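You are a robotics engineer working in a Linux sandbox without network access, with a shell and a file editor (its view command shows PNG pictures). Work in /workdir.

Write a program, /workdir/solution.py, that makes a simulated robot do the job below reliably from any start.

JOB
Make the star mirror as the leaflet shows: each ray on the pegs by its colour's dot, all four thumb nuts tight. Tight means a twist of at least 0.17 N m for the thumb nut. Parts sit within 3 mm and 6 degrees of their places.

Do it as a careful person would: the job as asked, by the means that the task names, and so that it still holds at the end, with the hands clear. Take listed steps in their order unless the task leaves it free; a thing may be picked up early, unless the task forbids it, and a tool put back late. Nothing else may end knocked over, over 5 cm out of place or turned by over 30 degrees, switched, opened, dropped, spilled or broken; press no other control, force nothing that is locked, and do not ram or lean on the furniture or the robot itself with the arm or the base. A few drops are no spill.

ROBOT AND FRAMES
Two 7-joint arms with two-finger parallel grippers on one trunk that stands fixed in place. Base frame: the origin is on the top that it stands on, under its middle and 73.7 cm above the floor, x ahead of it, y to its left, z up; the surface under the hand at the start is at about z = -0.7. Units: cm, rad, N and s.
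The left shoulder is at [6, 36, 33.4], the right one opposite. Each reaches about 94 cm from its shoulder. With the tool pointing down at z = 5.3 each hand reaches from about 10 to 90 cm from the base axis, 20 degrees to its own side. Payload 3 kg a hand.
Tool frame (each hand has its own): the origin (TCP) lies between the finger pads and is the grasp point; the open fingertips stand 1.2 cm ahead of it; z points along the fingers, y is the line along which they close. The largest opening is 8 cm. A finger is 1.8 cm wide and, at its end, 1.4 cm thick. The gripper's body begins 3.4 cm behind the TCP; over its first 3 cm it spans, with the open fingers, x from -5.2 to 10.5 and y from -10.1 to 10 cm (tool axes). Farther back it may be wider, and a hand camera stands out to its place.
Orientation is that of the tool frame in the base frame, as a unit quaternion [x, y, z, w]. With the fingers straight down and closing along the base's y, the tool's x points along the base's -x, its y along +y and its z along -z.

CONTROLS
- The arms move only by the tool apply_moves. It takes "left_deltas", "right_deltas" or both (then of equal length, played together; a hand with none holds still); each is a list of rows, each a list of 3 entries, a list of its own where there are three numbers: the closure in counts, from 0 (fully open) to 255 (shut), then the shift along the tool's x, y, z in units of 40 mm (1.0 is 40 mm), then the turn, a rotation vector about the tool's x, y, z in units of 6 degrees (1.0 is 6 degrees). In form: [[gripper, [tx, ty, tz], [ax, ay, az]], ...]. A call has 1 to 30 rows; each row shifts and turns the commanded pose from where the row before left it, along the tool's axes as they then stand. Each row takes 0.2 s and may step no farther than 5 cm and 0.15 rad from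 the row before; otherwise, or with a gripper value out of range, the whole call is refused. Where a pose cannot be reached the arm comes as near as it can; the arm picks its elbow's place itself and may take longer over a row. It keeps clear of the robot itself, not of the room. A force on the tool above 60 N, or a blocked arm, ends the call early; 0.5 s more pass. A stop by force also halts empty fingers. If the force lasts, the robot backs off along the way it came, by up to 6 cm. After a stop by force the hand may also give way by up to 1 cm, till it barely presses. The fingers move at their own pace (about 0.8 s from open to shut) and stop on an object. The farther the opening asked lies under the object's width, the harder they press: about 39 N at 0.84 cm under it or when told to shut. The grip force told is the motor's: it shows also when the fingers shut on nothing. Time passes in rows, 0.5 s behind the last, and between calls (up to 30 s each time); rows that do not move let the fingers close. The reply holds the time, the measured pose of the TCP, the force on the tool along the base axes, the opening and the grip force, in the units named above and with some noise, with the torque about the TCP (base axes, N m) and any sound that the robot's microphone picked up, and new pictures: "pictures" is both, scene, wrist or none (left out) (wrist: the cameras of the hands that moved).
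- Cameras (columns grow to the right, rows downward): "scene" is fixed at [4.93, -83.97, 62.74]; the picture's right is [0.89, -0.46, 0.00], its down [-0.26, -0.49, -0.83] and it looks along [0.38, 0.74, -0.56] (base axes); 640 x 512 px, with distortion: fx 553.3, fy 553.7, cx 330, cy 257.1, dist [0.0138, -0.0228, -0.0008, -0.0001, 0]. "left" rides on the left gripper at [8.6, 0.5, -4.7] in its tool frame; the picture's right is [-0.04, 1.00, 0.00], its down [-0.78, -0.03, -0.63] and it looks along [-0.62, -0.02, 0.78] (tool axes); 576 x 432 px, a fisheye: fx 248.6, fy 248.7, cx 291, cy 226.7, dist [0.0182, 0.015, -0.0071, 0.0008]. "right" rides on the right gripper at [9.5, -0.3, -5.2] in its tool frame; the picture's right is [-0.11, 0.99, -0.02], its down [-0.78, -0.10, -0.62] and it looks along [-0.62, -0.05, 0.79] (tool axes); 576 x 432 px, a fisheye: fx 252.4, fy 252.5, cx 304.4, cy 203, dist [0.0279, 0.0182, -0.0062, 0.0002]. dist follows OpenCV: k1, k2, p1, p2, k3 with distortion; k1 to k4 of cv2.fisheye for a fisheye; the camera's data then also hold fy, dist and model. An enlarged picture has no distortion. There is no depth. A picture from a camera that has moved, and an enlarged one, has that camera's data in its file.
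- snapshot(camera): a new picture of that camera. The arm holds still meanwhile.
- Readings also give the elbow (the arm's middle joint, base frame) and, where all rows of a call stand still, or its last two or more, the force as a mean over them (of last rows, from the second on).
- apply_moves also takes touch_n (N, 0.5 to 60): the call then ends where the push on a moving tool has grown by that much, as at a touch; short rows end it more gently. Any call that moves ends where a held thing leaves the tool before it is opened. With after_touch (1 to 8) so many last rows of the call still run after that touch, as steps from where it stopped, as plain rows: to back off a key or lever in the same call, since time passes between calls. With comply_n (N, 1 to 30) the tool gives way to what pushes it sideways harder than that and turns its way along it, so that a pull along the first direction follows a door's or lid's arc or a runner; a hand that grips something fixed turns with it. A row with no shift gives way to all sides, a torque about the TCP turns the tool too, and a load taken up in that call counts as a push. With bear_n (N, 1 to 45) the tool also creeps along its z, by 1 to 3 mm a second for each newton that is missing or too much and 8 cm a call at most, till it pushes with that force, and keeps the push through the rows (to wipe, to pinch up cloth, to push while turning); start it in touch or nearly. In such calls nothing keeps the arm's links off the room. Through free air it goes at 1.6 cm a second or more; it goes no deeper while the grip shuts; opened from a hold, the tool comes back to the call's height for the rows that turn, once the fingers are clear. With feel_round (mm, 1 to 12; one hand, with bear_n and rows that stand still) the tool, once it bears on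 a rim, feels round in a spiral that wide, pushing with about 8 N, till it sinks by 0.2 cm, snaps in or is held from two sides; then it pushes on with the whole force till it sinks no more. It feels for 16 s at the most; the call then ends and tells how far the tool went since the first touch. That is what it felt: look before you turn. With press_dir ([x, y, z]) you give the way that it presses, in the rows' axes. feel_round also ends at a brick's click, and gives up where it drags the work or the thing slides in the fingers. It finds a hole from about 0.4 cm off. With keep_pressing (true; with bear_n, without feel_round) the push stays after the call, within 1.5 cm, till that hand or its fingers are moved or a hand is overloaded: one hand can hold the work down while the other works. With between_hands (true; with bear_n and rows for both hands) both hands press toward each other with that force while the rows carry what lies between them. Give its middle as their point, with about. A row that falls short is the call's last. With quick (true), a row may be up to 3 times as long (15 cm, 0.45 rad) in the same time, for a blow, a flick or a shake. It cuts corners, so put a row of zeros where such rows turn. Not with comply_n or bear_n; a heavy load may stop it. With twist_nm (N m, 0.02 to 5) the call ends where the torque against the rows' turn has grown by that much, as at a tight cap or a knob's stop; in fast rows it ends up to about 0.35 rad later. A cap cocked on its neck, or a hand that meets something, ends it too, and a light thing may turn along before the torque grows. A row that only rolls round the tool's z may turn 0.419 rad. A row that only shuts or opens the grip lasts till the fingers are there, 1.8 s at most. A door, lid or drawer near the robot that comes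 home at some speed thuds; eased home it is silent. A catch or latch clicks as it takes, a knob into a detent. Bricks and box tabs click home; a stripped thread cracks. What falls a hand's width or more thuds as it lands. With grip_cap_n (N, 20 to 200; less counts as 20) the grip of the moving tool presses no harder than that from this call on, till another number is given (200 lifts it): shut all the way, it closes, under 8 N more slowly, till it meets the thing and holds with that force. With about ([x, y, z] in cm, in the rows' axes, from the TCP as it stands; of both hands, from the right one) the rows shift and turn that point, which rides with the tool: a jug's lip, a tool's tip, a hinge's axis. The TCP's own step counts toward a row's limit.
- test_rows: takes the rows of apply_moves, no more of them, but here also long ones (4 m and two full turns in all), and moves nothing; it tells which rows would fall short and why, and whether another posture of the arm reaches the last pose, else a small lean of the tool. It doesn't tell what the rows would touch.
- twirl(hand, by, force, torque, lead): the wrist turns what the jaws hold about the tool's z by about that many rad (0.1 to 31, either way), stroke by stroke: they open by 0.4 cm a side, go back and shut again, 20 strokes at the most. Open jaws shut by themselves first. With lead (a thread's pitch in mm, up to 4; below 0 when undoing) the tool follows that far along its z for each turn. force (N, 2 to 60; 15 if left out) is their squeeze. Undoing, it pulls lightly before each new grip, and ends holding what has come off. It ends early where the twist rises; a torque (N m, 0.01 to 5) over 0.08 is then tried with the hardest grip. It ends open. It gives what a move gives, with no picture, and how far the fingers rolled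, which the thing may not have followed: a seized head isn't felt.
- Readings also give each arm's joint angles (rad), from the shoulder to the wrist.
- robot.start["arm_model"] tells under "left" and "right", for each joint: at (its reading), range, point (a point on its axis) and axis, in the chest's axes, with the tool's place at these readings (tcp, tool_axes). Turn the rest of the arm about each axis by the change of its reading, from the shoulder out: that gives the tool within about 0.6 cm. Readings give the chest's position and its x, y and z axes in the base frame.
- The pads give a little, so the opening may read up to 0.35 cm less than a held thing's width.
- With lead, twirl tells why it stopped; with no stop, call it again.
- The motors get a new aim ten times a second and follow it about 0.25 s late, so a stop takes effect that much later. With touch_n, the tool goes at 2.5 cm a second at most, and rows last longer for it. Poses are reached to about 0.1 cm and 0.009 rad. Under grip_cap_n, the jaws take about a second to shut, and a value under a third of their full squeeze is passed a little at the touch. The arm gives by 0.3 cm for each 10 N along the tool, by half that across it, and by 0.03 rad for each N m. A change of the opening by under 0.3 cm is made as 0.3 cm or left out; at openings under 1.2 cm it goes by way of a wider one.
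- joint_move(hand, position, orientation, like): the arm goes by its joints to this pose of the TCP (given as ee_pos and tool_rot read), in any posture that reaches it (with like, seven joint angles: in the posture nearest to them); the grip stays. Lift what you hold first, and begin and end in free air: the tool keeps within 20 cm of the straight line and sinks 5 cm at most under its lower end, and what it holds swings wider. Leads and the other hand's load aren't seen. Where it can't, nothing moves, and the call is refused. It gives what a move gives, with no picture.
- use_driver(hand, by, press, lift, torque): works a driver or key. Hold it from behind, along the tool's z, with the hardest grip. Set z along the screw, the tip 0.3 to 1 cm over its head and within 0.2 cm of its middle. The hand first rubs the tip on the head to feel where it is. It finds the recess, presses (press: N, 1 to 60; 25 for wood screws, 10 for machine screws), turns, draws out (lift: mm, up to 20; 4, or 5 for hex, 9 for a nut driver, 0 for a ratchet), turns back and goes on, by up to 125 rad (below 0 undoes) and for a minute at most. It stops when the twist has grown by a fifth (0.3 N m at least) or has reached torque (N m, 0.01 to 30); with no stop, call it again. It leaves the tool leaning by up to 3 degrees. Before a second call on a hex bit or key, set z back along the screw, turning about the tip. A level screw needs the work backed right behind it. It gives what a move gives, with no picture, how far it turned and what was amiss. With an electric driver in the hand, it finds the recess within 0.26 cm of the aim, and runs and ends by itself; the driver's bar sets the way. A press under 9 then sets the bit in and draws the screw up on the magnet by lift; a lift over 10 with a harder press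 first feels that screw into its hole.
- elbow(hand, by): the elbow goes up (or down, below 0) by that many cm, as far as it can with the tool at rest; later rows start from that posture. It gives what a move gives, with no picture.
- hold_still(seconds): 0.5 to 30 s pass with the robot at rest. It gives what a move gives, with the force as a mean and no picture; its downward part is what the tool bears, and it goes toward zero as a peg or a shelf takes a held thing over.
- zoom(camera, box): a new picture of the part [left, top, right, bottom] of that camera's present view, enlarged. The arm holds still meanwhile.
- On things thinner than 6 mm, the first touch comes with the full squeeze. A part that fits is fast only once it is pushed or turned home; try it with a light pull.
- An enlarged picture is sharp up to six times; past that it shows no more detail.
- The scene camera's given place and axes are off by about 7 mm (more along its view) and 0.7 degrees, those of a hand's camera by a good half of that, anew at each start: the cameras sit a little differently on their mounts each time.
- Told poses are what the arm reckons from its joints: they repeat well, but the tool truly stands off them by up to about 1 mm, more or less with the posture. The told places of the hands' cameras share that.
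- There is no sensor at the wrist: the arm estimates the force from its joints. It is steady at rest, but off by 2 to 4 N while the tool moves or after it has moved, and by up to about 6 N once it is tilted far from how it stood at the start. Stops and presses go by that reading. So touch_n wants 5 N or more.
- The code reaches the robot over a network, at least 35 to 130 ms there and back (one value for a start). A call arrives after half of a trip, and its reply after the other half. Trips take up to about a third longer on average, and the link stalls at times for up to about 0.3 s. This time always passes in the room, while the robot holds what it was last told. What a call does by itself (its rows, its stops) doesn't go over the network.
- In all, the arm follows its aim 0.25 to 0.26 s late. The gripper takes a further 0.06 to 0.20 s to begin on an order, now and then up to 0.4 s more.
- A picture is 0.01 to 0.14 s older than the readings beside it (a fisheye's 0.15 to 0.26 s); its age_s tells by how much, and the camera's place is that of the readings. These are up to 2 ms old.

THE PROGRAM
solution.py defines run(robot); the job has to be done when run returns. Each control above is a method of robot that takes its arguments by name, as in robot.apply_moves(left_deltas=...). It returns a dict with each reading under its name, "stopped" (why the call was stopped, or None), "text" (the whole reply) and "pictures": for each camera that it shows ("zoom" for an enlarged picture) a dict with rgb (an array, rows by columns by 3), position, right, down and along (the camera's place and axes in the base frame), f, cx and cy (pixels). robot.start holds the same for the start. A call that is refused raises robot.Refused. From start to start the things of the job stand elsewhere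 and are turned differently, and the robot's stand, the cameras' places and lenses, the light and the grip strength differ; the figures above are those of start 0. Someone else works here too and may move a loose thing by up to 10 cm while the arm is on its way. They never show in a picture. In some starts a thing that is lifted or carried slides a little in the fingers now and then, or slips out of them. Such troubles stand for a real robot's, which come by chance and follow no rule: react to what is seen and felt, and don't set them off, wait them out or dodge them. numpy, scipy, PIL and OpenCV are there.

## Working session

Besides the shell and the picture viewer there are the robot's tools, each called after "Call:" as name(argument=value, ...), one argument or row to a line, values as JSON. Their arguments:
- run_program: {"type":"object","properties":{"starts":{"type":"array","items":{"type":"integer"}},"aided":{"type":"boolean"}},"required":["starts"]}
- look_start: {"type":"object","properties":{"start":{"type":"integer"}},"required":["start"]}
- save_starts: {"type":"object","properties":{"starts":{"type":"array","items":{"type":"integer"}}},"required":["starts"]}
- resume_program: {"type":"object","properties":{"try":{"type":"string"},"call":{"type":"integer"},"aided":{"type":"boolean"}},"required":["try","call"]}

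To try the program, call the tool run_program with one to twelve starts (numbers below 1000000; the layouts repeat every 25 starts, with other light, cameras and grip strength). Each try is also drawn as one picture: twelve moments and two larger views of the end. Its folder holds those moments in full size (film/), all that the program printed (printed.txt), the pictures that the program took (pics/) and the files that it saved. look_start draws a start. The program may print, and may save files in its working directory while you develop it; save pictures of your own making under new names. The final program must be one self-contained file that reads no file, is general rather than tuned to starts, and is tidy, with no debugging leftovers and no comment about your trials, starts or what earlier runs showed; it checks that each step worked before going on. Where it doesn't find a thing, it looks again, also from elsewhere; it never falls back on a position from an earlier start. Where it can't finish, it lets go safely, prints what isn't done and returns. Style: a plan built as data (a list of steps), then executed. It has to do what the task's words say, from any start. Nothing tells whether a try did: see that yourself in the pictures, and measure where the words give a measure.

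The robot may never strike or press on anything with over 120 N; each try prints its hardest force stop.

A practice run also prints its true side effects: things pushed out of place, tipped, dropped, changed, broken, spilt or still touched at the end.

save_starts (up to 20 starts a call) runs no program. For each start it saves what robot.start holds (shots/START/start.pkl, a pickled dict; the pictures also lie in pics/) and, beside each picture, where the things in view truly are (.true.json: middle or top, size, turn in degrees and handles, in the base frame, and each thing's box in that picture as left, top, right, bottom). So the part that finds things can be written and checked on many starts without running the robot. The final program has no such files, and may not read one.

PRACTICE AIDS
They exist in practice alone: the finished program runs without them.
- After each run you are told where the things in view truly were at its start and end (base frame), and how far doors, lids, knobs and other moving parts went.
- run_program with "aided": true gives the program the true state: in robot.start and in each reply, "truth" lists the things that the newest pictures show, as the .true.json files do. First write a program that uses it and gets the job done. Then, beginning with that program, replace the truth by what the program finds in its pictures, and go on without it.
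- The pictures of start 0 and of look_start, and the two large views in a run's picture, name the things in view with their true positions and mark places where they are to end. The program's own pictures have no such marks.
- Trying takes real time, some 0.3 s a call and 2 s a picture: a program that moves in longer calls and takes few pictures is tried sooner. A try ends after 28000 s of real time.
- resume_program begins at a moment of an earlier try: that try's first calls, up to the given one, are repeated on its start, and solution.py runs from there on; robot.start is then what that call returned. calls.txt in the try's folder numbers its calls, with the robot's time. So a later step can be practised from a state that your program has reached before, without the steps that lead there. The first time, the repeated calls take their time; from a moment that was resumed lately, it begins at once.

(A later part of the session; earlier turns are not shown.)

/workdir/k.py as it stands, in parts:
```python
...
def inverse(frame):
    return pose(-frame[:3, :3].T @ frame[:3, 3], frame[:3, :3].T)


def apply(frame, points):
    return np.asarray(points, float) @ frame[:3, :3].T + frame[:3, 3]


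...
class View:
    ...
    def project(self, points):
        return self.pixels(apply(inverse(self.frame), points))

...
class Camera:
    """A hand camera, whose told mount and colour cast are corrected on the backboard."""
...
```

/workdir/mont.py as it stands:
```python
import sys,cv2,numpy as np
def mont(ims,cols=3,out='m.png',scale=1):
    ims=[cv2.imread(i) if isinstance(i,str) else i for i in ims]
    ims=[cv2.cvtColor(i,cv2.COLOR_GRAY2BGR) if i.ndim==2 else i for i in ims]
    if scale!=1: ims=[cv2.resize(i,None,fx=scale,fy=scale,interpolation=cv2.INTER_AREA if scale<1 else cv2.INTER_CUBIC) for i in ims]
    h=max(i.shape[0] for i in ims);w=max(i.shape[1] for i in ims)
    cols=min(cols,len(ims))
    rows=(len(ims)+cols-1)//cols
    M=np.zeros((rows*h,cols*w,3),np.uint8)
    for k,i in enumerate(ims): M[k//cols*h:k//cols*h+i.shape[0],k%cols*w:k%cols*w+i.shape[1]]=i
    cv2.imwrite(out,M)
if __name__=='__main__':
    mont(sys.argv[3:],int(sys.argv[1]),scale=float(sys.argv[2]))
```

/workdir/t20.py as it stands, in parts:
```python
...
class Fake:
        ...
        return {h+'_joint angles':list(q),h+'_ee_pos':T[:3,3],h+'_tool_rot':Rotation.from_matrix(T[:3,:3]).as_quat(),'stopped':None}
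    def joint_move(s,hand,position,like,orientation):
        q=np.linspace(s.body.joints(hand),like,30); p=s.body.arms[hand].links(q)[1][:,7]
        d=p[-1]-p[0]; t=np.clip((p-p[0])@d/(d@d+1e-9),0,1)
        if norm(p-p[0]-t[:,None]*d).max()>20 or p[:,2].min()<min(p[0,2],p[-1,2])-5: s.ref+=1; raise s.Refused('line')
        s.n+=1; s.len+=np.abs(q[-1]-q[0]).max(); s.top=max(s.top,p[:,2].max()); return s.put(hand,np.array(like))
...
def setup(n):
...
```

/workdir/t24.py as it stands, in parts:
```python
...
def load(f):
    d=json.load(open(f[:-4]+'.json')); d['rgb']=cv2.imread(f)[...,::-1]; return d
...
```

Call:
resume_program(
  try="025_start57",
  call=7,
)

```text
start 57: the program ran to its end; ended at 26 s after 14 calls; force stops 0; side effects: none; picture: runs/028_start57/film.png
truly, at the start (base frame, cm): forked ray middle [29.5, -0.8, 1.0], turned 180.0 degrees; forked ray middle [21.6, 43.3, 1.0], turned 10.0 degrees; forked ray middle [43.5, 1.8, 1.0], turned -160.0 degrees; forked ray middle [44.6, -6.2, 1.0], turned -158.0 degrees; forked ray middle [37.4, 37.2, 1.0], turned -166.0 degrees; forked ray middle [36.2, 45.6, 1.0], turned -169.0 degrees; forked ray middle [30.6, -8.5, 1.0], turned 10.0 degrees; forked ray middle [23.3, 34.9, 1.0], turned -153.0 degrees; hanger strap middle [34.5, 54.4, 1.0], turned 114.0 degrees; round mirror middle [26.9, -19.3, 0.8], turned -141.0 degrees; clamp ring middle [46.8, -15.4, 1.1], turned 97.0 degrees; thumb nut middle [14.4, 49.0, 0.7], turned -154.0 degrees; thumb nut middle [17.8, 60.2, -0.1], turned 175.0 degrees; thumb nut middle [24.4, 54.7, 0.7], turned -136.0 degrees; thumb nut middle [31.0, 58.7, 0.7], turned 18.0 degrees; leaflet middle [60.3, 23.2, 12.7], turned -80.0 degrees
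truly, at the end (base frame, cm): forked ray middle [29.5, -0.8, 1.0], turned 180.0 degrees; forked ray middle [21.6, 43.3, 1.0], turned 10.0 degrees; forked ray middle [43.5, 1.8, 1.0], turned -160.0 degrees; forked ray middle [44.6, -6.2, 1.0], turned -158.0 degrees; forked ray middle [37.4, 37.2, 1.0], turned -166.0 degrees; forked ray middle [36.2, 45.6, 1.0], turned -169.0 degrees; forked ray middle [30.6, -8.5, 1.0], turned 10.0 degrees; forked ray middle [23.3, 34.9, 1.0], turned -153.0 degrees; hanger strap middle [34.5, 54.4, 1.0], turned 114.0 degrees; round mirror middle [26.9, -19.3, 0.8], turned -141.0 degrees; clamp ring middle [46.8, -15.4, 1.1], turned 97.0 degrees; thumb nut middle [14.4, 49.0, 0.7], turned -154.0 degrees; thumb nut middle [17.8, 60.2, -0.1], turned 175.0 degrees; thumb nut middle [24.4, 54.7, 0.7], turned -136.0 degrees; thumb nut middle [31.0, 58.7, 0.7], turned 18.0 degrees; leaflet middle [60.3, 23.2, 12.7], turned -80.0 degrees
```

```bash
cd /workdir && cat runs/028*/log.txt | cut -c1-200; cat > t26.py <<'E'
from t20 import *
from mont import mont
P=pickle.load(open(sys.argv[1]+'/up.pkl','rb')); R,B,N,F=setup(int(sys.argv[2])); S=2; ims=[]
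Z,Y=np.meshgrid(np.arange(120,20,-1/S),np.arange(100,-130,-1/S),indexing='ij')
for key,p in P.items():
    V=Camera(p,np.eye(4)).lens; uv=V.project(apply(N.board,np.stack([0*Z+float(sys.argv[3]),Y,Z],-1)))
    out=cv2.remap(p['rgb'][...,::-1].copy(),uv.astype('f4'),None,1)
    for z in range(40,120,10): cv2.line(out,(0,(120-z)*S),(30,(120-z)*S),(255,0,0),1); cv2.putText(out,str(z),(0,(120-z)*S),0,.35,(0,255,255))
    for y in range(-120,100,20):
        cv2.putText(out,str(y),((100-y)*S,10),0,.35,(0,255,255))
        for z in range(40,120,10): cv2.circle(out,((100-y)*S,(120-z)*S),1,(255,0,0),-1)
    cv2.putText(out,str(apply(inverse(N.board),p['position']).round()),(5,195),0,.45,(0,255,255)); ims.append(out)
mont(ims,2,scale=1.4)
E
python3 t26.py runs/028* 7 20
```

```text
END 12.710723876953125 25.6
```

View /workdir/m.png

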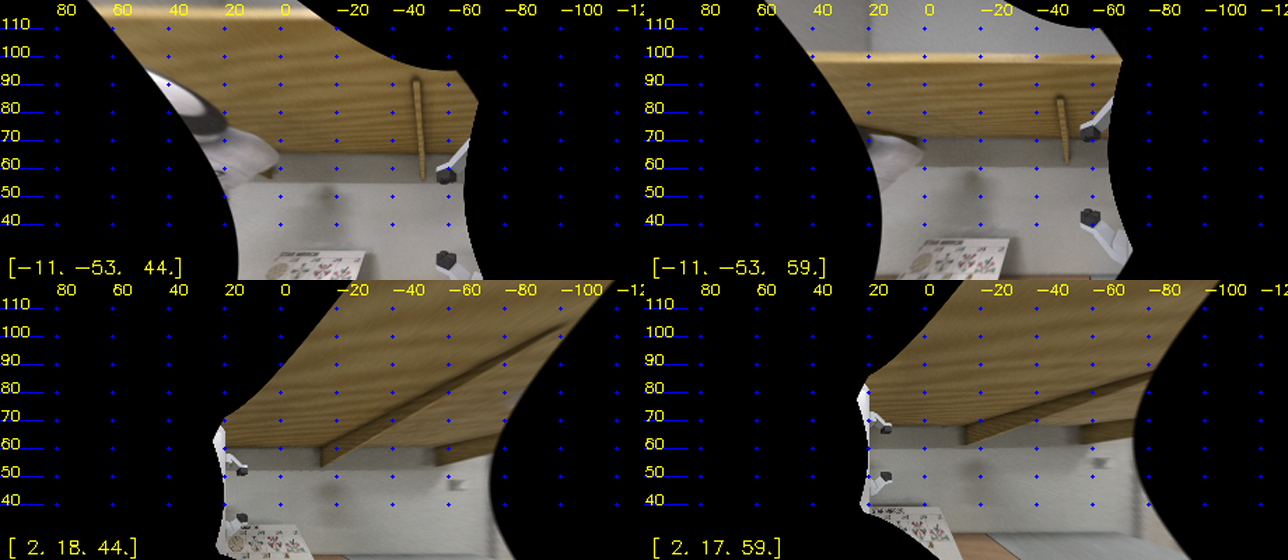

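```bash
cd /workdir && grep -n "mirror" runs/025_start61/log.txt | head -8 | cut -c1-200; python3 - <<'E'
from t20 import *
for f in sorted(glob.glob('shots/*/start.pkl'),key=lambda f:int(f.split('/')[1])):
    s=pickle.load(open(f,'rb')); print(f.split('/')[1],np.round(s['left_ee_pos']),np.round(s['right_ee_pos']),end='; ')
E
python3 mont.py 3 0.6 $(grep "locate.* mirror" runs/025_start61/log.txt | head -3 | sed 's/.*locate #\([0-9]*\).*/\1/' | while read n; do printf "runs/025_start61/v%04d.jpg " $n; done)
```

```text
22:survey  [pink ray teal ray hanger strap clamp ring mirror] @84 #63
28: locate #73 mirror <17.21 -25.29 0.16 y-13.3 t0.0> -> S0.85<16.89 -25.36 0.08 y-13.3 t15.2> d [-0.3  -0.14 -0.08 15.1   0.16  0.  ] 0.3s
183:fit  mirror @426 #348
184: survey  [mirror] @426 #348
185: choose  mirror<16.89 -25.36 0.08 y-13.3 t15.2> mirror -> None
186: !! fit Trouble('no mirror is seen within reach')
187:Trouble: no mirror is seen within reach
189:fit  mirror @429 #349
0 [49. 20. 34.] [ 59. -28.  24.]; 1 [38. 41. 29.] [66.  0. 26.]; 2 [61. 30. 30.] [ 52. -16.  34.]; 3 [39. 57. 27.] [55.  9. 26.]; 4 [58. 17. 31.] [ 61. -22.  29.]; 5 [46. 32. 33.] [61. -7. 27.]; 6 [52. 47. 31.] [68. -7. 33.]; 7 [44. 39. 34.] [ 50. -14.  33.]; 8 [ 7. 67. 32.] [52.  3. 27.]; 9 [60. 34. 30.] [ 56. -19.  26.]; 10 [35. 48. 30.] [55.  5. 32.]; 11 [45. 50. 31.] [48.  9. 26.]; 25 [58. 27. 32.] [ 50. -17.  34.]; 26 [40. 54. 34.] [54.  9. 31.]; 27 [58. 34. 30.] [ 54. -19.  27.]; 28 [41. 51. 30.] [56.  5. 29.]; 29 [52. 16. 35.] [ 61. -29.  28.]; 30 [53. 45. 26.] [65. -5. 24.]; 31 [48. 38. 33.] [66. -3. 27.]; 32 [52. 39. 29.] [63. -5. 27.]; 33 [ 7. 67. 29.] [55. 11. 34.]; 34 [54. 30. 25.] [ 59. -21.  33.]; 35 [ 7. 67. 30.] [61. 11. 24.]; 36 [39. 56. 31.] [59.  7. 28.]; 50 [53. 18. 31.] [ 53. -26.  35.];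 51 [32. 44. 34.] [62.  5. 24.]; 52 [48. 26. 32.] [ 66. -16.  29.]; 55 [54. 36. 29.] [63. -7. 29.]; 
```

View /workdir/m.png

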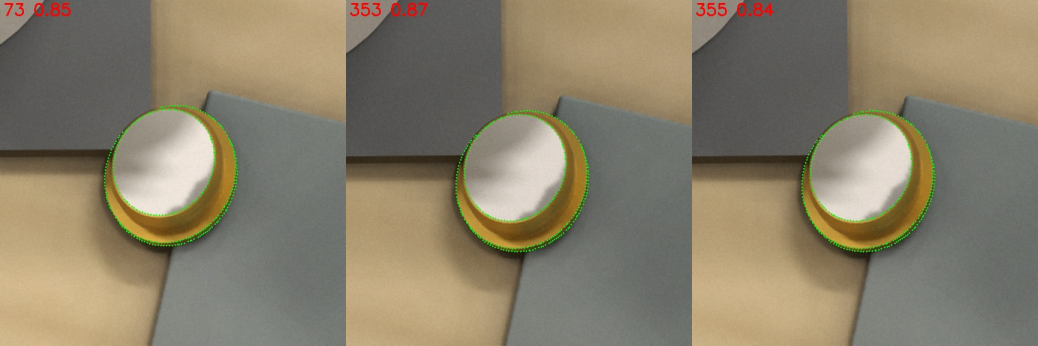

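```bash
cd /workdir && wc -l src/*.py && cat build.sh ed.py && cat src/a_head.py src/b_kin.py
```

```text
  105 src/a_head.py
   99 src/b_kin.py
  267 src/c_body.py
  132 src/d_shape.py
  101 src/e_kit.py
  137 src/f_vision.py
  161 src/g_find.py
  242 src/h_bench.py
  269 src/i_work.py
   63 src/j_plan.py
 1576 total
#!/bin/bash
# usage: build.sh [extra files]
cat src/*.py > k.py
cat k.py "$@" > solution.py
python3 -m py_compile solution.py
def sub(p,*pairs):
    s=open(p).read()
    for a,b in pairs:
        assert a in s,(p,a); s=s.replace(a,b)
    open(p,'w').write(s)
def span(p,a,b,new):
    s=open(p).read(); i=s.index(a); j=s.index(b,i+1) if b else len(s)
    open(p,'w').write(s[:i]+new+s[j:])
"""Assembles the star mirror: rays, hanger strap, mirror, clamp ring and four thumb nuts.

Lengths are in cm and angles in rad. A pose is a 4 x 4 matrix in the base frame.
"""
import copy
import itertools
from contextlib import suppress
from dataclasses import dataclass, replace

import cv2
import numpy as np
from scipy import ndimage
from scipy.optimize import least_squares
from scipy.spatial.transform import Rotation

HANDS = ("left", "right")
UP = np.array([0.0, 0.0, 1.0])
DEG = np.pi / 180


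class Trouble(Exception):
    """A step did not work out as planned."""


class Refusal(Trouble):
    """The robot refused a call, and nothing moved."""


# ---------------------------------------------------------------- poses

def spin(axis, angle):
    """Rotation matrices about a coordinate axis (0, 1, 2), for one angle or many."""
    angle = np.asarray(angle, float)
    i, j = (axis + 1) % 3, (axis + 2) % 3
    out = np.zeros(angle.shape + (3, 3))
    out[..., axis, axis] = 1
    out[..., i, i] = out[..., j, j] = np.cos(angle)
    out[..., j, i] = np.sin(angle)
    out[..., i, j] = -out[..., j, i]
    return out


def pose(place=(0, 0, 0), axes=np.eye(3)):
    out = np.eye(4)
    out[:3, :3], out[:3, 3] = axes, place
    return out


def flat(place, yaw=0.0):
    return pose(place, spin(2, yaw))


def inverse(frame):
    return pose(-frame[:3, :3].T @ frame[:3, 3], frame[:3, :3].T)


def apply(frame, points):
    return np.asarray(points, float) @ frame[:3, :3].T + frame[:3, 3]


def shifted(frame, by):
    return pose(frame[:3, 3] + by, frame[:3, :3])


def nudge(six):
    """The pose made of a shift and a rotation vector."""
    return pose(six[:3], Rotation.from_rotvec(six[3:6]).as_matrix())


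def gap(a, b):
    """The shift and rotation vector, in the axes of a, that take a to b."""
    step = inverse(a) @ b
    return np.r_[step[:3, 3], Rotation.from_matrix(step[:3, :3]).as_rotvec()]


def yaw_of(frame):
    return np.arctan2(frame[1, 0], frame[0, 0])


def tilt_of(frame):
    return np.arccos(np.clip(frame[2, 2], -1, 1))


def wrap(angle, period=2 * np.pi):
    return (angle + period / 2) % period - period / 2


def norm(vectors):
    return np.linalg.norm(vectors, axis=-1)


def unit(vectors):
    return vectors / (norm(vectors)[..., None] + 1e-12)


def polar(radius, angle, z=0.0):
    radius, angle, z = np.broadcast_arrays(radius, angle, z)
    return np.stack([radius * np.cos(angle), radius * np.sin(angle), z], -1)


def pointing_down(place, yaw=0.0, lean=0.0):
    """A tool pose. At yaw 0 the camera is on the robot's side; a lean over 0 raises the camera."""
    return pose(place, spin(2, yaw) @ spin(1, np.pi + lean))


# ---------------------------------------------------------------- the arms' geometry

# Balls that cover an arm: link (7 is the tool), place in that link's frame, radius.
BALLS = np.array(
    [(0, 0, y, 0, 6.0) for y in (-7, 0, 7)]
    + [(0, 0, y, -8, 6.0) for y in (-4, 4)]
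    + [(1, 0, y, z, 6.0) for y, z in ((-4, 8), (4, 8), (0, 15), (0, 22))]
    + [(3, 0, y, 0, 5.8) for y in (-5.5, 5.5)]
    + [(3, -8.25, 0, z, 5.8) for z in (6, 13, 19)]
    + [(4, 0, y, z, r) for s in (-1, 1) for y, z, r in ((7 * s, -13, 3.5), (9 * s, -7, 3.5), (7 * s, 0, 5.2))]
    + [(5, 0, 0, 0, 5.0)]
    + [(5, -8.8, 0, z, 4.7) for z in (-3.5, 2, 7)]
    + [(7, 0, y, -5.8, 2.4) for y in np.linspace(-8, 8, 7)]
    + [(7, 0, y, -9.0, 3.1) for y in np.linspace(-7.4, 7.4, 5)]
    + [(7, -4.8, y, z, 0.5) for y in (-1.8, 0, 1.8) for z in (-4.8, -8.2)]
    + [(7, -3.1, 0, -6.5, 2.2), (7, 5, 0, -8.5, 2.0), (7, 9.8, 0, -6.0, 2.3)])
LINK, RADIUS = BALLS[:, 0].astype(int), BALLS[:, 4]
PALM = norm(BALLS[:, :4] - (7, 0, 0, -5.8)) < 0.1       # the robot keeps this one well away from its bases


class Arm:
    """Kinematics of one arm; the left one's joints count mirrored."""

    def __init__(self, model, chest):
        point, axis = np.array(model["point"]), np.array(model["axis"])
        self.shoulder = point[0] + chest
        self.sign = np.where(np.arange(7) % 2, 1, np.sign(axis[0, 2]))
        self.low, self.high = np.array(model["range"]).T
        crank = norm(point[3] - point[2])
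        self.upper = np.array([crank, 0, norm(point[2] - point[1])])
        self.fore = np.array([-crank, 0, abs((point[4] - point[3]) @ axis[4])])
        hand = np.array(model["tcp"]) - point[5]
        self.hand = np.array([-norm(np.cross(hand, axis[6])), 0, abs(hand @ axis[6])])

    def links(self, joints):
        """Axes and origins of the seven links and the tool, for rows of joint angles."""
        joints = np.atleast_2d(joints) * self.sign
        axes, origin, out = np.eye(3), np.tile(self.shoulder, (len(joints), 1)), []
        for k in range(7):
            if k in (3, 4):
                origin = origin + axes @ (self.upper if k == 3 else self.fore)
            axes = axes @ spin(1 if k % 2 else 2, joints[:, k])
            out.append((axes, origin))
        out.append((axes, origin + out[5][0] @ self.hand))
        return np.stack([a for a, _ in out], 1), np.stack([o for _, o in out], 1)

    def tool(self, joints):
        axes, origins = self.links(joints)
        return pose(origins[0, 7], axes[0, 7])

    def balls(self, joints):
        axes, origins = self.links(joints)
        return np.einsum("nbij,bj->nbi", axes[:, LINK], BALLS[:, 1:4]) + origins[:, LINK]

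    def slack(self, joints):
        """How far each joint is from the nearer end of its range."""
        return np.minimum(joints - self.low, self.high - joints)

    def postures(self, tool, step=0.04):
        """The joint angles that reach a tool pose, sampled along the last joint."""
        q7 = np.arange(self.low[6], self.high[6], step) * self.sign[6]
        axes6 = tool[:3, :3] @ spin(2, -q7)
        back = self.shoulder - tool[:3, 3] + axes6 @ self.hand
        a, b = norm(self.upper), norm(self.fore)
        bend = (norm(back) ** 2 - a * a - b * b) / (2 * a * b)
        q4 = np.arccos(np.clip(bend, -1, 1)) + np.arcsin(self.upper[0] / a) - np.arcsin(self.fore[0] / b)
        v = -(spin(1, -q4) @ self.upper + self.fore)
        u = np.einsum("nij,ni->nj", axes6, back)
        sine = -u[:, 1] / v[:, 0]
        real = (np.abs(bend) < 1) & (np.abs(sine) < 1)
        q7, q4, axes6, u, v, sine = (x[real] for x in (q7, q4, axes6, u, v, sine))
        found = []
        for q5 in (np.arcsin(sine), wrap(np.pi - np.arcsin(sine))):
            q6 = np.arctan2(v[:, 0] * np.cos(q5), v[:, 2]) - np.arctan2(u[:, 0], u[:, 2])
            q6 = wrap(q6 - 1) + 1
            m = axes6 @ spin(1, -q6) @ spin(2, -q5) @ spin(1, -q4)
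            for s in (1, -1):
                q1 = np.arctan2(s * m[:, 1, 2], s * m[:, 0, 2])
                q3 = np.arctan2(s * m[:, 2, 1], -s * m[:, 2, 0])
                q2 = s * np.arccos(np.clip(m[:, 2, 2], -1, 1))
                found.append(np.stack([q1, q2, q3, q4, q5, q6, q7], 1) * self.sign)
        found = np.concatenate(found)
        return found[self.slack(found).min(1) > 0]

    def follow(self, joints, places, axes):
        """Moves each posture as little as possible onto a tool pose; also tells which got there."""
        joints = np.array(np.atleast_2d(joints), float)
        for _ in range(7):
            link_axes, origins = self.links(joints)
            turn = Rotation.from_matrix(axes @ link_axes[:, 7].transpose(0, 2, 1)).as_rotvec()
            miss = np.c_[(places - origins[:, 7]) / 40, turn]
            about = link_axes[:, np.arange(7), :, [2, 1, 2, 1, 2, 1, 2]].transpose(1, 0, 2) * self.sign[:, None]
            rates = np.concatenate([np.cross(about, origins[:, 7:] - origins[:, :7]) / 40, about], 2)
            square = rates.transpose(0, 2, 1) @ rates + 1e-4 * np.eye(6)
            step = (rates @ np.linalg.solve(square, miss[..., None]))[..., 0]
            joints += step / np.maximum(1, np.abs(step).max(1, keepdims=True) / 0.4)
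        return joints, norm(miss) < 2e-3
```

```bash
cd /workdir && cat src/c_body.py
```

```text
# ---------------------------------------------------------------- moving

TIP = 1.2           # from the TCP to the fingertips
FINGER_WIDTH, FINGER_DEPTH = 1.8, 1.4
TABLE = -0.7        # about where the table top is
TOUCH = 6           # N; the push that counts as a touch
STILL = [0.0, 0.0, 0.0]
LOOKOUT_SHIFTS = ((0, 0, 0), (-5, 9, -6), (4, -9, -4))


class Body:
    """Moves both arms and keeps them clear of each other and of the room."""

    def __init__(self, robot):
        self.robot = robot
        self.now = dict(robot.start)
        chest = np.array(self.now["chest position"])
        self.arms = {hand: Arm(self.now["arm_model"][hand], chest) for hand in HANDS}
        self.aim = {hand: self.tool(hand) for hand in HANDS}
        self.closure = dict.fromkeys(HANDS, 0)
        self.load = {hand: np.zeros((0, 3)) for hand in HANDS}
        self.room = None        # the backboard's pose, which tells where the mat, leaflet and walls are
        self.clutter = []       # the centre, radius and top of each loose part
        self.rested = True
        self.random = np.random.default_rng(0)

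    def call(self, name, **arguments):
        try:
            reply = getattr(self.robot, name)(**arguments)
        except self.robot.Refused as refusal:
            raise Refusal(str(refusal)) from refusal
        self.now.update(reply)
        self.rested = name in ("hold_still", "snapshot", "zoom")
        return reply

    def tool(self, hand):
        return pose(self.now[hand + "_ee_pos"], Rotation.from_quat(self.now[hand + "_tool_rot"]).as_matrix())

    def joints(self, hand):
        return np.array(self.now[hand + "_joint angles"])

    def width(self, hand):
        return self.now[hand + "_width"]

    def twist(self, hand):
        return self.now[hand + "_moment"][2]

    def clearance(self, hand, joints):
        """The room that each posture leaves beyond the safety margins; below 0 is too close."""
        other = HANDS[hand == "left"]
        balls = self.arms[hand].balls(joints)
        outer, upper = LINK >= 4, LINK <= 1

        def from_post(centre, radius, top):
            return np.hypot(np.maximum(norm(balls[..., :2] - centre[:2]) - radius, 0), np.maximum(balls[..., 2] - top, 0))

        def from_base(shoulder):
            column = from_post(shoulder, 0, shoulder[2]) - 8.6 - 5.1 * PALM
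            return np.minimum(column, from_post(shoulder - (7, 0, 0), 0, 4) - 12.5)

        def from_balls(mine, centres, radii):
            return (norm(mine[:, :, None] - centres[:, None]) - radii).min(2)

        own = np.where(upper, np.inf, from_base(self.arms[hand].shoulder))
        own[:, outer] = np.minimum(own[:, outer], from_balls(balls[:, outer], balls[:, upper], RADIUS[upper] + 5))
        gaps = [own, from_post((0, 0), 0, 90) - 8, from_base(self.arms[other].shoulder),
                from_balls(balls, self.arms[other].balls(self.joints(other)), RADIUS + 4)]
        if self.room is not None:
            x, y, z = np.moveaxis(apply(inverse(self.room), balls), -1, 0)
            centre = self.room[:3, 3]
            leaflet = np.maximum.reduce([0.82 * (15.5 - x) + 0.57 * (z + 1.5), np.abs(y) - 29, z - 30])
            mat = norm(np.maximum(np.stack([np.abs(x) - 16.5, np.abs(y) - 43.5, z - 0.2], -1), 0))
            posts = self.clutter + [(centre, 14.5, centre[2] + 1.0), (centre, 5.9, centre[2] + 2.7)]
            ground = np.minimum.reduce([z + 1.9, mat] + [from_post(*post) for post in posts])
            gaps += [leaflet, 34 - x, 58 - y, RADIUS + 3 * (ground - RADIUS)]
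        return (np.minimum.reduce(gaps) - RADIUS).min(1)

    def stances(self, hand, way, count=4):
        """Good postures for the first pose of a way, from which the arm can follow all of it.

        Returns (cost, joints) pairs, the best first.
        """
        arm = self.arms[hand]
        first = arm.postures(way[0])
        first = first[(arm.slack(first).min(1) > 0.04) & (np.abs(first[:, [0, 2]]).max(1) < 2.3)]
        first = first[::len(first) // 90 + 1]
        joints, room, slack = first, np.full(len(first), np.inf), np.full(first.shape, np.inf)
        for tool in way:
            if not len(first):
                return []
            joints, reached = arm.follow(joints, tool[:3, 3], tool[:3, :3])
            room, slack = np.minimum(room, self.clearance(hand, joints)), np.minimum(slack, arm.slack(joints))
            keep = reached & (room > 0) & (slack.min(1) > 0.04) & (joints[:, 3] > 0.75)
            first, joints, room, slack = first[keep], joints[keep], room[keep], slack[keep]
        cost = (np.maximum(0, 3 - room) + 6 * np.maximum(0, 0.3 - slack).sum(1) + first[:, 2] ** 2
                + 0.4 * first[:, 4] ** 2 + 3 * np.maximum(0, 1.3 - first[:, 3])
                + 0.1 * np.abs(first - self.joints(hand)).sum(1))
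        best = []
        for k in np.argsort(cost):
            if len(best) < count and all(np.abs(first[k] - taken).max() > 0.3 for _, taken in best):
                best.append((cost[k], first[k]))
        return best

    def tip_corners(self, hand):
        reach = self.width(hand) / 2 + FINGER_DEPTH
        return np.array([(x * FINGER_WIDTH / 2, y * reach, TIP) for x in (-1, 1) for y in (-1, 1)])

    def fingertips(self, hand):
        return apply(self.tool(hand), self.tip_corners(hand))

    def lowest(self, hand, joints):
        """The height of the lowest point of the fingers and of what they hold."""
        axes, origins = self.arms[hand].links(joints)
        return origins[:, 7, 2] + (axes[:, 7, 2] @ np.vstack([self.tip_corners(hand), self.load[hand]]).T).min(1)

    def passable(self, hand, start, end, floor, ceiling, room):
        """Whether an even move of the joints keeps clear, within a band of heights, and near a straight line."""
        between = np.linspace(start, end, int(np.abs(end - start).max() / 0.06) + 2)
        low, places = self.lowest(hand, between), self.arms[hand].links(between)[1][:, 7]
        direct = norm(places - np.linspace(places[0], places[-1], len(places))).max() < 17
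        return (direct and max(floor, min(low[0], low[-1]) - 3) <= low.min() and low.max() <= ceiling
                and self.clearance(hand, between).min() >= room)

    def route(self, hand, end, tries):
        """A few postures that lead to the given one through free air, or None.

        Paths grow at random from both ends until two of them can be joined.
        """
        arm, ends = self.arms[hand], np.array([self.joints(hand), end])
        heights = self.lowest(hand, ends)
        floor = min(heights.min() - 0.5, TABLE + (5.5 if self.room is not None else 30))
        room = min(0, self.clearance(hand, ends).min() - 0.1)
        box = np.maximum(ends.min(0) - 0.7, arm.low + 0.05), np.minimum(ends.max(0) + 0.7, arm.high - 0.05)
        trees = [[ends[0]]], [[ends[1]]]

        def free(a, b):
            return self.passable(hand, a, b, floor, heights.max() + 4 + k / 20, room)

        def nearest(tree, joints):
            return tree[np.argmin(norm([path[-1] for path in tree] - joints))]

        for k in range(tries):
            grown, other = trees[k % 2], trees[1 - k % 2]
            if k:
                lure = self.random.uniform(*box)
                path = nearest(grown, lure)
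                joints = path[-1] + self.random.uniform(0.2, 1) * unit(lure - path[-1])
                if arm.slack(joints).min() < 0.04 or not free(path[-1], joints):
                    continue
                grown.append(path + [joints])
            path = nearest(other, grown[-1][-1])
            if free(grown[-1][-1], path[-1]):
                way, kept = (grown[-1] + path[::-1])[::(-1) ** k], []
                while len(way) > 1:
                    way = way[max([1] + [j for j in range(2, len(way)) if free(way[0], way[j])]):]
                    kept.append(way[0])
                return kept
        return None

    def swing(self, hand, joints, halvings=4):
        """Moves the joints evenly to a posture; in shorter stretches, if the robot finds no way at once."""
        tool = self.arms[hand].tool(joints)
        try:
            reply = self.call("joint_move", hand=hand, position=tool[:3, 3].tolist(), like=joints.tolist(),
                              orientation=Rotation.from_matrix(tool[:3, :3]).as_quat().tolist())
        except Refusal:
            if not halvings:
                raise
            for end in ((self.joints(hand) + joints) / 2, joints):
                self.swing(hand, end, halvings - 1)
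            return
        self.aim[hand] = self.tool(hand) if reply["stopped"] else tool
        if reply["stopped"]:
            raise Trouble(reply["stopped"])

    def travel(self, hand, way):
        """Takes the hand to the first pose of a way, in a posture that suits the rest of it."""
        stances = self.stances(hand, way)
        for tries, (_, end) in itertools.product((300, 1500), stances):
            route = self.route(hand, end, tries)
            try:
                for joints in route or []:
                    self.swing(hand, joints)
            except Refusal:
                continue
            if route:
                return
        raise Trouble(f"the {hand} arm finds no clear way to {np.round(way[0][:3, 3])}")

    def rows(self, hand, goal, step):
        start = self.aim[hand]
        whole = gap(start, goal)
        count = int(max(norm(whole[:3]) / step, norm(whole[3:]) / 0.1)) + 1
        marks = [start @ nudge(whole * k / count) for k in range(count + 1)]
        steps = [gap(a, b) for a, b in zip(marks, marks[1:])]
        return [[self.closure[hand], (s[:3] / 4).tolist(), (s[3:] / (6 * DEG)).tolist()] for s in steps]

    def slide(self, hand, goal, step=1.5, touch=None):
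        """Moves the tool in a straight line. With touch (N), tells whether it met something."""
        start, rows = self.aim[hand], self.rows(hand, goal, step)
        options = {"touch_n": touch} if touch else {}
        for k in range(0, len(rows), 30):
            stopped = self.call("apply_moves", **{hand + "_deltas": rows[k:k + 30]}, **options)["stopped"]
            if stopped:
                whole, done = gap(start, goal), gap(start, self.tool(hand))
                self.aim[hand] = start @ nudge(whole * (done @ whole) / (whole @ whole + 1e-9))
                if touch and "as was asked" in stopped:
                    return True
                raise Trouble(stopped)
        short = norm(gap(goal, self.tool(hand))[:3]) > (1.0 if touch else 0.5)
        self.aim[hand] = self.tool(hand) if short else goal
        if short:
            raise Trouble(f"the {hand} arm fell short of {np.round(goal[:3, 3], 1)}")
        return False

    def settle(self, hand, goal):
        """Brings the tool as near to a pose in free air as the motors' steps allow.

        Returns the pose that had to be commanded for that.
        """
        self.slide(hand, goal)
        for _ in range(4):
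            miss = goal[:3, 3] - self.tool(hand)[:3, 3]
            far = np.abs(miss) > (0.055, 0.055, 0.1)
            if not far.any():
                break
            self.slide(hand, shifted(self.aim[hand], far * (miss - 0.025 * np.sign(miss))))
        return self.aim[hand]

    def roll(self, hand, angle):
        """Turns the tool about its own axis."""
        count = int(abs(angle) / 0.4) + 1
        row = [self.closure[hand], STILL, [0.0, 0.0, angle / count / (6 * DEG)]]
        stopped = self.call("apply_moves", **{hand + "_deltas": [row] * count})["stopped"]
        self.aim[hand] = self.aim[hand] @ flat((0, 0, 0), angle)
        if stopped or norm(gap(self.aim[hand], self.tool(hand))[3:]) > 0.1:
            self.aim[hand] = self.tool(hand)
            raise Trouble(stopped or f"the {hand} wrist can turn no farther")

    def wait(self, hand, **options):
        self.call("apply_moves", **{hand + "_deltas": [[self.closure[hand], STILL, STILL]]}, **options)

    def rest(self, hand):
        """Lets the arm come to rest, since a picture is a little older than the readings."""
        if not self.rested:
            self.wait(hand)

    def open_to(self, hand, width, **options):
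        closure = int(round(np.clip(255 * (1 - width / 8), 0, 255)))
        if closure != self.closure[hand] or abs(self.width(hand) - width) > 0.2:
            self.closure[hand] = closure
            self.wait(hand, **options)

    def park(self, shift=(0, 0, 0)):
        """Takes both hands high up, the lower one first, with their cameras facing the table."""
        for hand in sorted(HANDS, key=lambda hand: self.tool(hand)[2, 3]):
            place = np.array([39, 0.8 * self.arms[hand].shoulder[1], 45]) + shift
            if norm(self.tool(hand)[:3, 3] - place) > 1:
                self.travel(hand, [pointing_down(place, 0, 30 * DEG)])

    def rise(self, hand, height):
        """Lifts the fingers and their load straight up to a height, if they are under it."""
        lack = height - self.lowest(hand, self.joints(hand))[0]
        if lack > 0.3:
            self.slide(hand, shifted(self.aim[hand], lack * UP))
```

```bash
cd /workdir && cat src/d_shape.py src/e_kit.py
```

```text
# ---------------------------------------------------------------- shapes

def disc(radius, centre=(0, 0)):
    return lambda p: norm(p - centre[:2]) - radius


def stick(start, end, radius):
    start, run = np.array(start, float), np.subtract(end, start)
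    return lambda p: norm(p - start - np.clip((p - start) @ run / (run @ run), 0, 1)[..., None] * run) - radius


def polygon(sides, radius):
    """A regular polygon with a corner on the x axis."""
    pitch = 2 * np.pi / sides
    return lambda p: (norm(p) * np.cos(np.arctan2(p[..., 1], p[..., 0]) % pitch - pitch / 2)
                      - radius * np.cos(pitch / 2))


def beyond(x, side):
    return lambda p: side * (x - p[..., 0])


def joined(*outlines):
    return lambda p: np.minimum.reduce([outline(p) for outline in outlines])


def without(outline, *cuts):
    return lambda p: np.maximum.reduce([outline(p)] + [-cut(p) for cut in cuts])


def trace(outline, low, high, spacing):
    """Points on an outline (a signed distance function) and their outward normals."""
    def slope(p):
        return unit(np.stack([outline(p + d) - outline(p - d) for d in 1e-4 * np.eye(2)], -1))

    axes = [np.arange(a - spacing, b + spacing, spacing) for a, b in zip(low, high)]
    points = np.stack(np.meshgrid(*axes), -1).reshape(-1, 2)
    points = points[np.abs(outline(points)) < spacing / 2]
    points -= outline(points)[:, None] * slope(points)
    normals = slope(points)
    along = 0.03 * normals[:, ::-1] * (1, -1)
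    smooth = np.abs([outline(points + along), outline(points - along)]).max(0) < 0.005
    return points[smooth], normals[smooth]


def box_span(starts, ways, low, high):
    """Where rays enter and leave a box."""
    ways = np.where(np.abs(ways) < 1e-9, 1e-9, ways)
    a, b = (low - starts) / ways, (high - starts) / ways
    return np.maximum(np.minimum(a, b).max(-1), 0), np.maximum(a, b).min(-1)


class Shape:
    """A solid made of flat layers (bottom, top, outline), with marks (outlines) on its top.

    Only the first traced layers have edges. A side seen flatter than glancing (rad) just mirrors the ground.
    """

    def __init__(self, low, high, layers, marks=(), spacing=0.12, traced=None, glancing=-1.0):
        self.glancing = glancing
        self.low = np.array([*low, min(layer[0] for layer in layers)])
        self.high = np.array([*high, max(layer[1] for layer in layers)])
        self.cell = max(self.high[0] - self.low[0], 3) / 1100
        grid = np.stack(np.meshgrid(*[np.arange(a, b + self.cell, self.cell) for a, b in zip(low, high)],
                                    indexing="ij"), -1)
        self.under, self.over = np.full(grid.shape[:2], np.inf), np.full(grid.shape[:2], -np.inf)
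        for bottom, top, outline in layers:
            inside = outline(grid) < 0
            self.under[inside] = np.minimum(self.under[inside], bottom)
            self.over[inside] = np.maximum(self.over[inside], top)
        edges = []
        for bottom, top, outline in layers[:traced]:
            points, normals = (np.pad(x, ((0, 0), (0, 1))) for x in trace(outline, low, high, spacing))
            for z, side in ((top, 1), (bottom, -1)):
                at, across = points + z * UP, 0.025 * (normals - side * UP)
                sharp = ~self.holds(at + across) & ~self.holds(at - across)
                edges.append(np.c_[at, normals, np.full((len(at), 2), (side, 0))][sharp])
        for outline in marks:
            points, normals = (np.pad(x, ((0, 0), (0, 1))) for x in trace(outline, low, high, spacing))
            edges.append(np.c_[points + self.high[2] * UP, normals, np.ones((len(points), 2))])
        edges = np.concatenate(edges)
        self.points, self.normals, self.sides, self.marked = edges[:, :3], edges[:, 3:6], edges[:, 6], edges[:, 7] > 0

    def scaled(self, by):
        other = copy.copy(self)
        for name in ("low", "high", "cell", "under", "over", "points"):
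            setattr(other, name, getattr(self, name) * by)
        return other

    @property
    def middle(self):
        return (self.low + self.high) / 2

    @property
    def radius(self):
        return (self.high[0] - self.low[0]) / 2

    def cells(self, points):
        index = np.rint((points[..., :2] - self.low[:2]) / self.cell).astype(int)
        return tuple(np.moveaxis(np.clip(index, 0, np.array(self.over.shape) - 1), -1, 0))

    def holds(self, points):
        cells = self.cells(points)
        return (self.under[cells] < points[..., 2]) & (points[..., 2] < self.over[cells])

    def stops(self, starts, ways, length=np.inf):
        """Which rays run into the solid."""
        enter, leave = box_span(starts, ways, self.low, self.high)
        leave = np.minimum(leave, length)
        hit = enter < leave
        steps = enter[hit, None] + (leave - enter)[hit, None] * np.linspace(0.05, 1, 24) ** 1.5
        hit[hit] = self.holds(starts[hit, None] + steps[..., None] * ways[hit, None]).any(1)
        return hit

    def face(self):
        """Points spread over the upper side."""
        i, j = (60 * k for k in np.nonzero(self.over[::60, ::60] > -np.inf))
        return np.c_[self.low[0] + i * self.cell, self.low[1] + j * self.cell, self.over[i, j] + 0.01]

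    def facing(self, eye):
        """The edge points that an eye sees, their normals, points just outside them, and their fades.

        A fade is 1 where the solid's colour ends at the edge, -1 where it begins, else 0.
        """
        beside = self.points + 1.5 * self.cell * (self.normals + self.sides[:, None] * UP)
        ways = eye - beside
        clear = ~self.stops(beside, ways) & ((self.sides > 0) | ((unit(ways) * self.normals).sum(1) > self.glancing))
        rim = ((ways * self.normals).sum(1) > 0) != (ways[:, 2] * self.sides > 0)
        rim &= ~self.stops(beside, -ways)
        return self.points[clear], self.normals[clear], beside[clear], np.where(self.marked, -1, rim)[clear]


# ---------------------------------------------------------------- the kit
# Nominal sizes; the kit's true scale is measured on the backboard.

STUD_CIRCLE, STUD_HEIGHT, PEG_HEIGHT = 4.4, 2.1, 0.9
RAY_SEAT, STRAP_PEG, RAY_DOT, STRAP_DOT = 7.4, 9.0, 9.5, 10.2
PLY, RING_HEIGHT, MIRROR_HEIGHT, NUT_HEIGHT, BOARD_HEIGHT, MAT_HEIGHT = 0.38, 0.6, 1.62, 1.3, 0.9, 0.9
ROUND = 3600
RAY_ANGLES = (np.arange(8) + 0.5) * np.pi / 4
STUD_ANGLES = np.arange(4) * np.pi / 2


def board_shape():
    """The backboard's face is at height 0 and its x axis points at the brown dot."""
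    dots = joined(disc(0.395, (STRAP_DOT, 0)), *[disc(0.44, p) for p in polar(RAY_DOT, RAY_ANGLES)])
    return Shape((-11.5, -11.5), (11.5, 11.5), [(-BOARD_HEIGHT, 0, polygon(8, 11.368))],
                 [dots, without(disc(2.708), disc(2.585))], spacing=0.22)


def ray_shape():
    """The origin is between the two holes and the fork points along x."""
    stem = stick((-3.84, 0), (6.15, 0), 0.666)
    fork = joined(*[stick((1.3, 0), (5.59, y), 0.666) for y in (-2.468, 2.468)])
    return Shape((-4.6, -3.25), (6.9, 3.25),
                 [(0, PLY / 2, without(stem, disc(0.25, (-0.8, 0)), disc(0.25, (0.8, 0)))),
                  (PLY / 2, PLY, joined(without(stem, beyond(-1.45, 1)), without(fork, beyond(1.45, -1))))])


def strap_shape():
    """The origin is at the middle hole and the eye points along x."""
    body = joined(stick((-4.646, 0), (3.9, 0), 0.554), disc(1.2, (3.9, 0)))
    return Shape((-5.3, -1.3), (5.2, 1.3),
                 [(0, PLY, without(body, disc(0.595, (3.9, 0)), disc(0.25), disc(0.295, (-4.6, 0))))])


def ring_shape():
    holes = [disc(0.3, p) for p in polar(STUD_CIRCLE, STUD_ANGLES)]
    return Shape((-5.9, -5.9), (5.9, 5.9), [(0, RING_HEIGHT, without(disc(5.8), disc(2.395), *holes))])


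def mirror_shape():
    return Shape((-2.8, -2.8), (2.8, 2.8),
                 [(0, PLY, disc(2.7)), (PLY, MIRROR_HEIGHT, disc(2.1)), (PLY, 1.3, disc(2.3))], [disc(2.04)], traced=1)


def nut_shape():
    return Shape((-1.3, -1.3), (1.3, 1.3),
                 [(0.4, NUT_HEIGHT, without(polygon(12, 1.252), disc(0.281))), (0, 0.45, disc(0.6))],
                 spacing=0.07, traced=1, glancing=0.35)


@dataclass
class Grip:
    """A way to hold a part, in the part's frame."""
    place: tuple            # between the fingertips
    yaw: float
    width: float
    highest: float          # the fingertips hold the part up to this height
    cost: float = 0.0

    def tool(self, scale, lean=0.0):
        """The tool's pose that brings the lowest edge of the fingertips to the place."""
        sine, cosine = abs(np.sin(lean)), np.cos(lean)
        back, up = max(0, TIP * sine - FINGER_WIDTH / 2 * cosine), TIP * cosine + FINGER_WIDTH / 2 * sine
        return pointing_down(np.multiply(self.place, scale) + polar(back, self.yaw, up), self.yaw, lean)


def both_ways(place, yaw, *rest):
    return [Grip(place, yaw + turn, *rest) for turn in (0, np.pi)]


@dataclass(eq=False)
class Kind:
    name: str
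    colour: str
    shape: Shape
    folds: int              # how many times it looks the same in a full turn
    grips: list = ()
    caught: float = 0.0     # within this height over its seat, the pegs or studs are through its holes
    count: int = 1
    glossy: bool = False    # its colour in a picture cannot be relied on

    def scaled(self, by):
        return replace(self, shape=self.shape.scaled(by))


def make_kit():
    ray = ray_shape()
    ray_grips = both_ways((0.25, 0, -0.25), 0, 1.33, 0.06) + both_ways((-1.85, 0, -0.2), 0, 1.33, 0.18, 2)
    strap_grips = both_ways((-0.5, 0, -0.2), 0, 1.11, 0.18)
    ring_grips = both_ways(polar(4.0, np.pi / 4, 0.05), -np.pi / 4, 3.55, 0.3)
    kinds = [Kind("backboard", "white", board_shape(), 8),
             Kind("pink ray", "pink", ray, 1, ray_grips, 0.55, count=4),
             Kind("teal ray", "teal", ray, 1, ray_grips, 0.55, count=4),
             Kind("hanger strap", "brown", strap_shape(), 1, strap_grips, 0.55),
             Kind("clamp ring", "yellow", ring_shape(), 4, ring_grips, 1.5),
             Kind("mirror", "yellow", mirror_shape(), ROUND, [Grip((0, 0, 0.55), 0, 4.6, 1.0)], 0.25, glossy=True),
             Kind("thumb nut", "yellow", nut_shape(), 12, [Grip((0, 0, 0.55), np.pi / 12, 2.42, 1.05)], 1.0,
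                  count=4, glossy=True)]
    return {kind.name: kind for kind in kinds}
```

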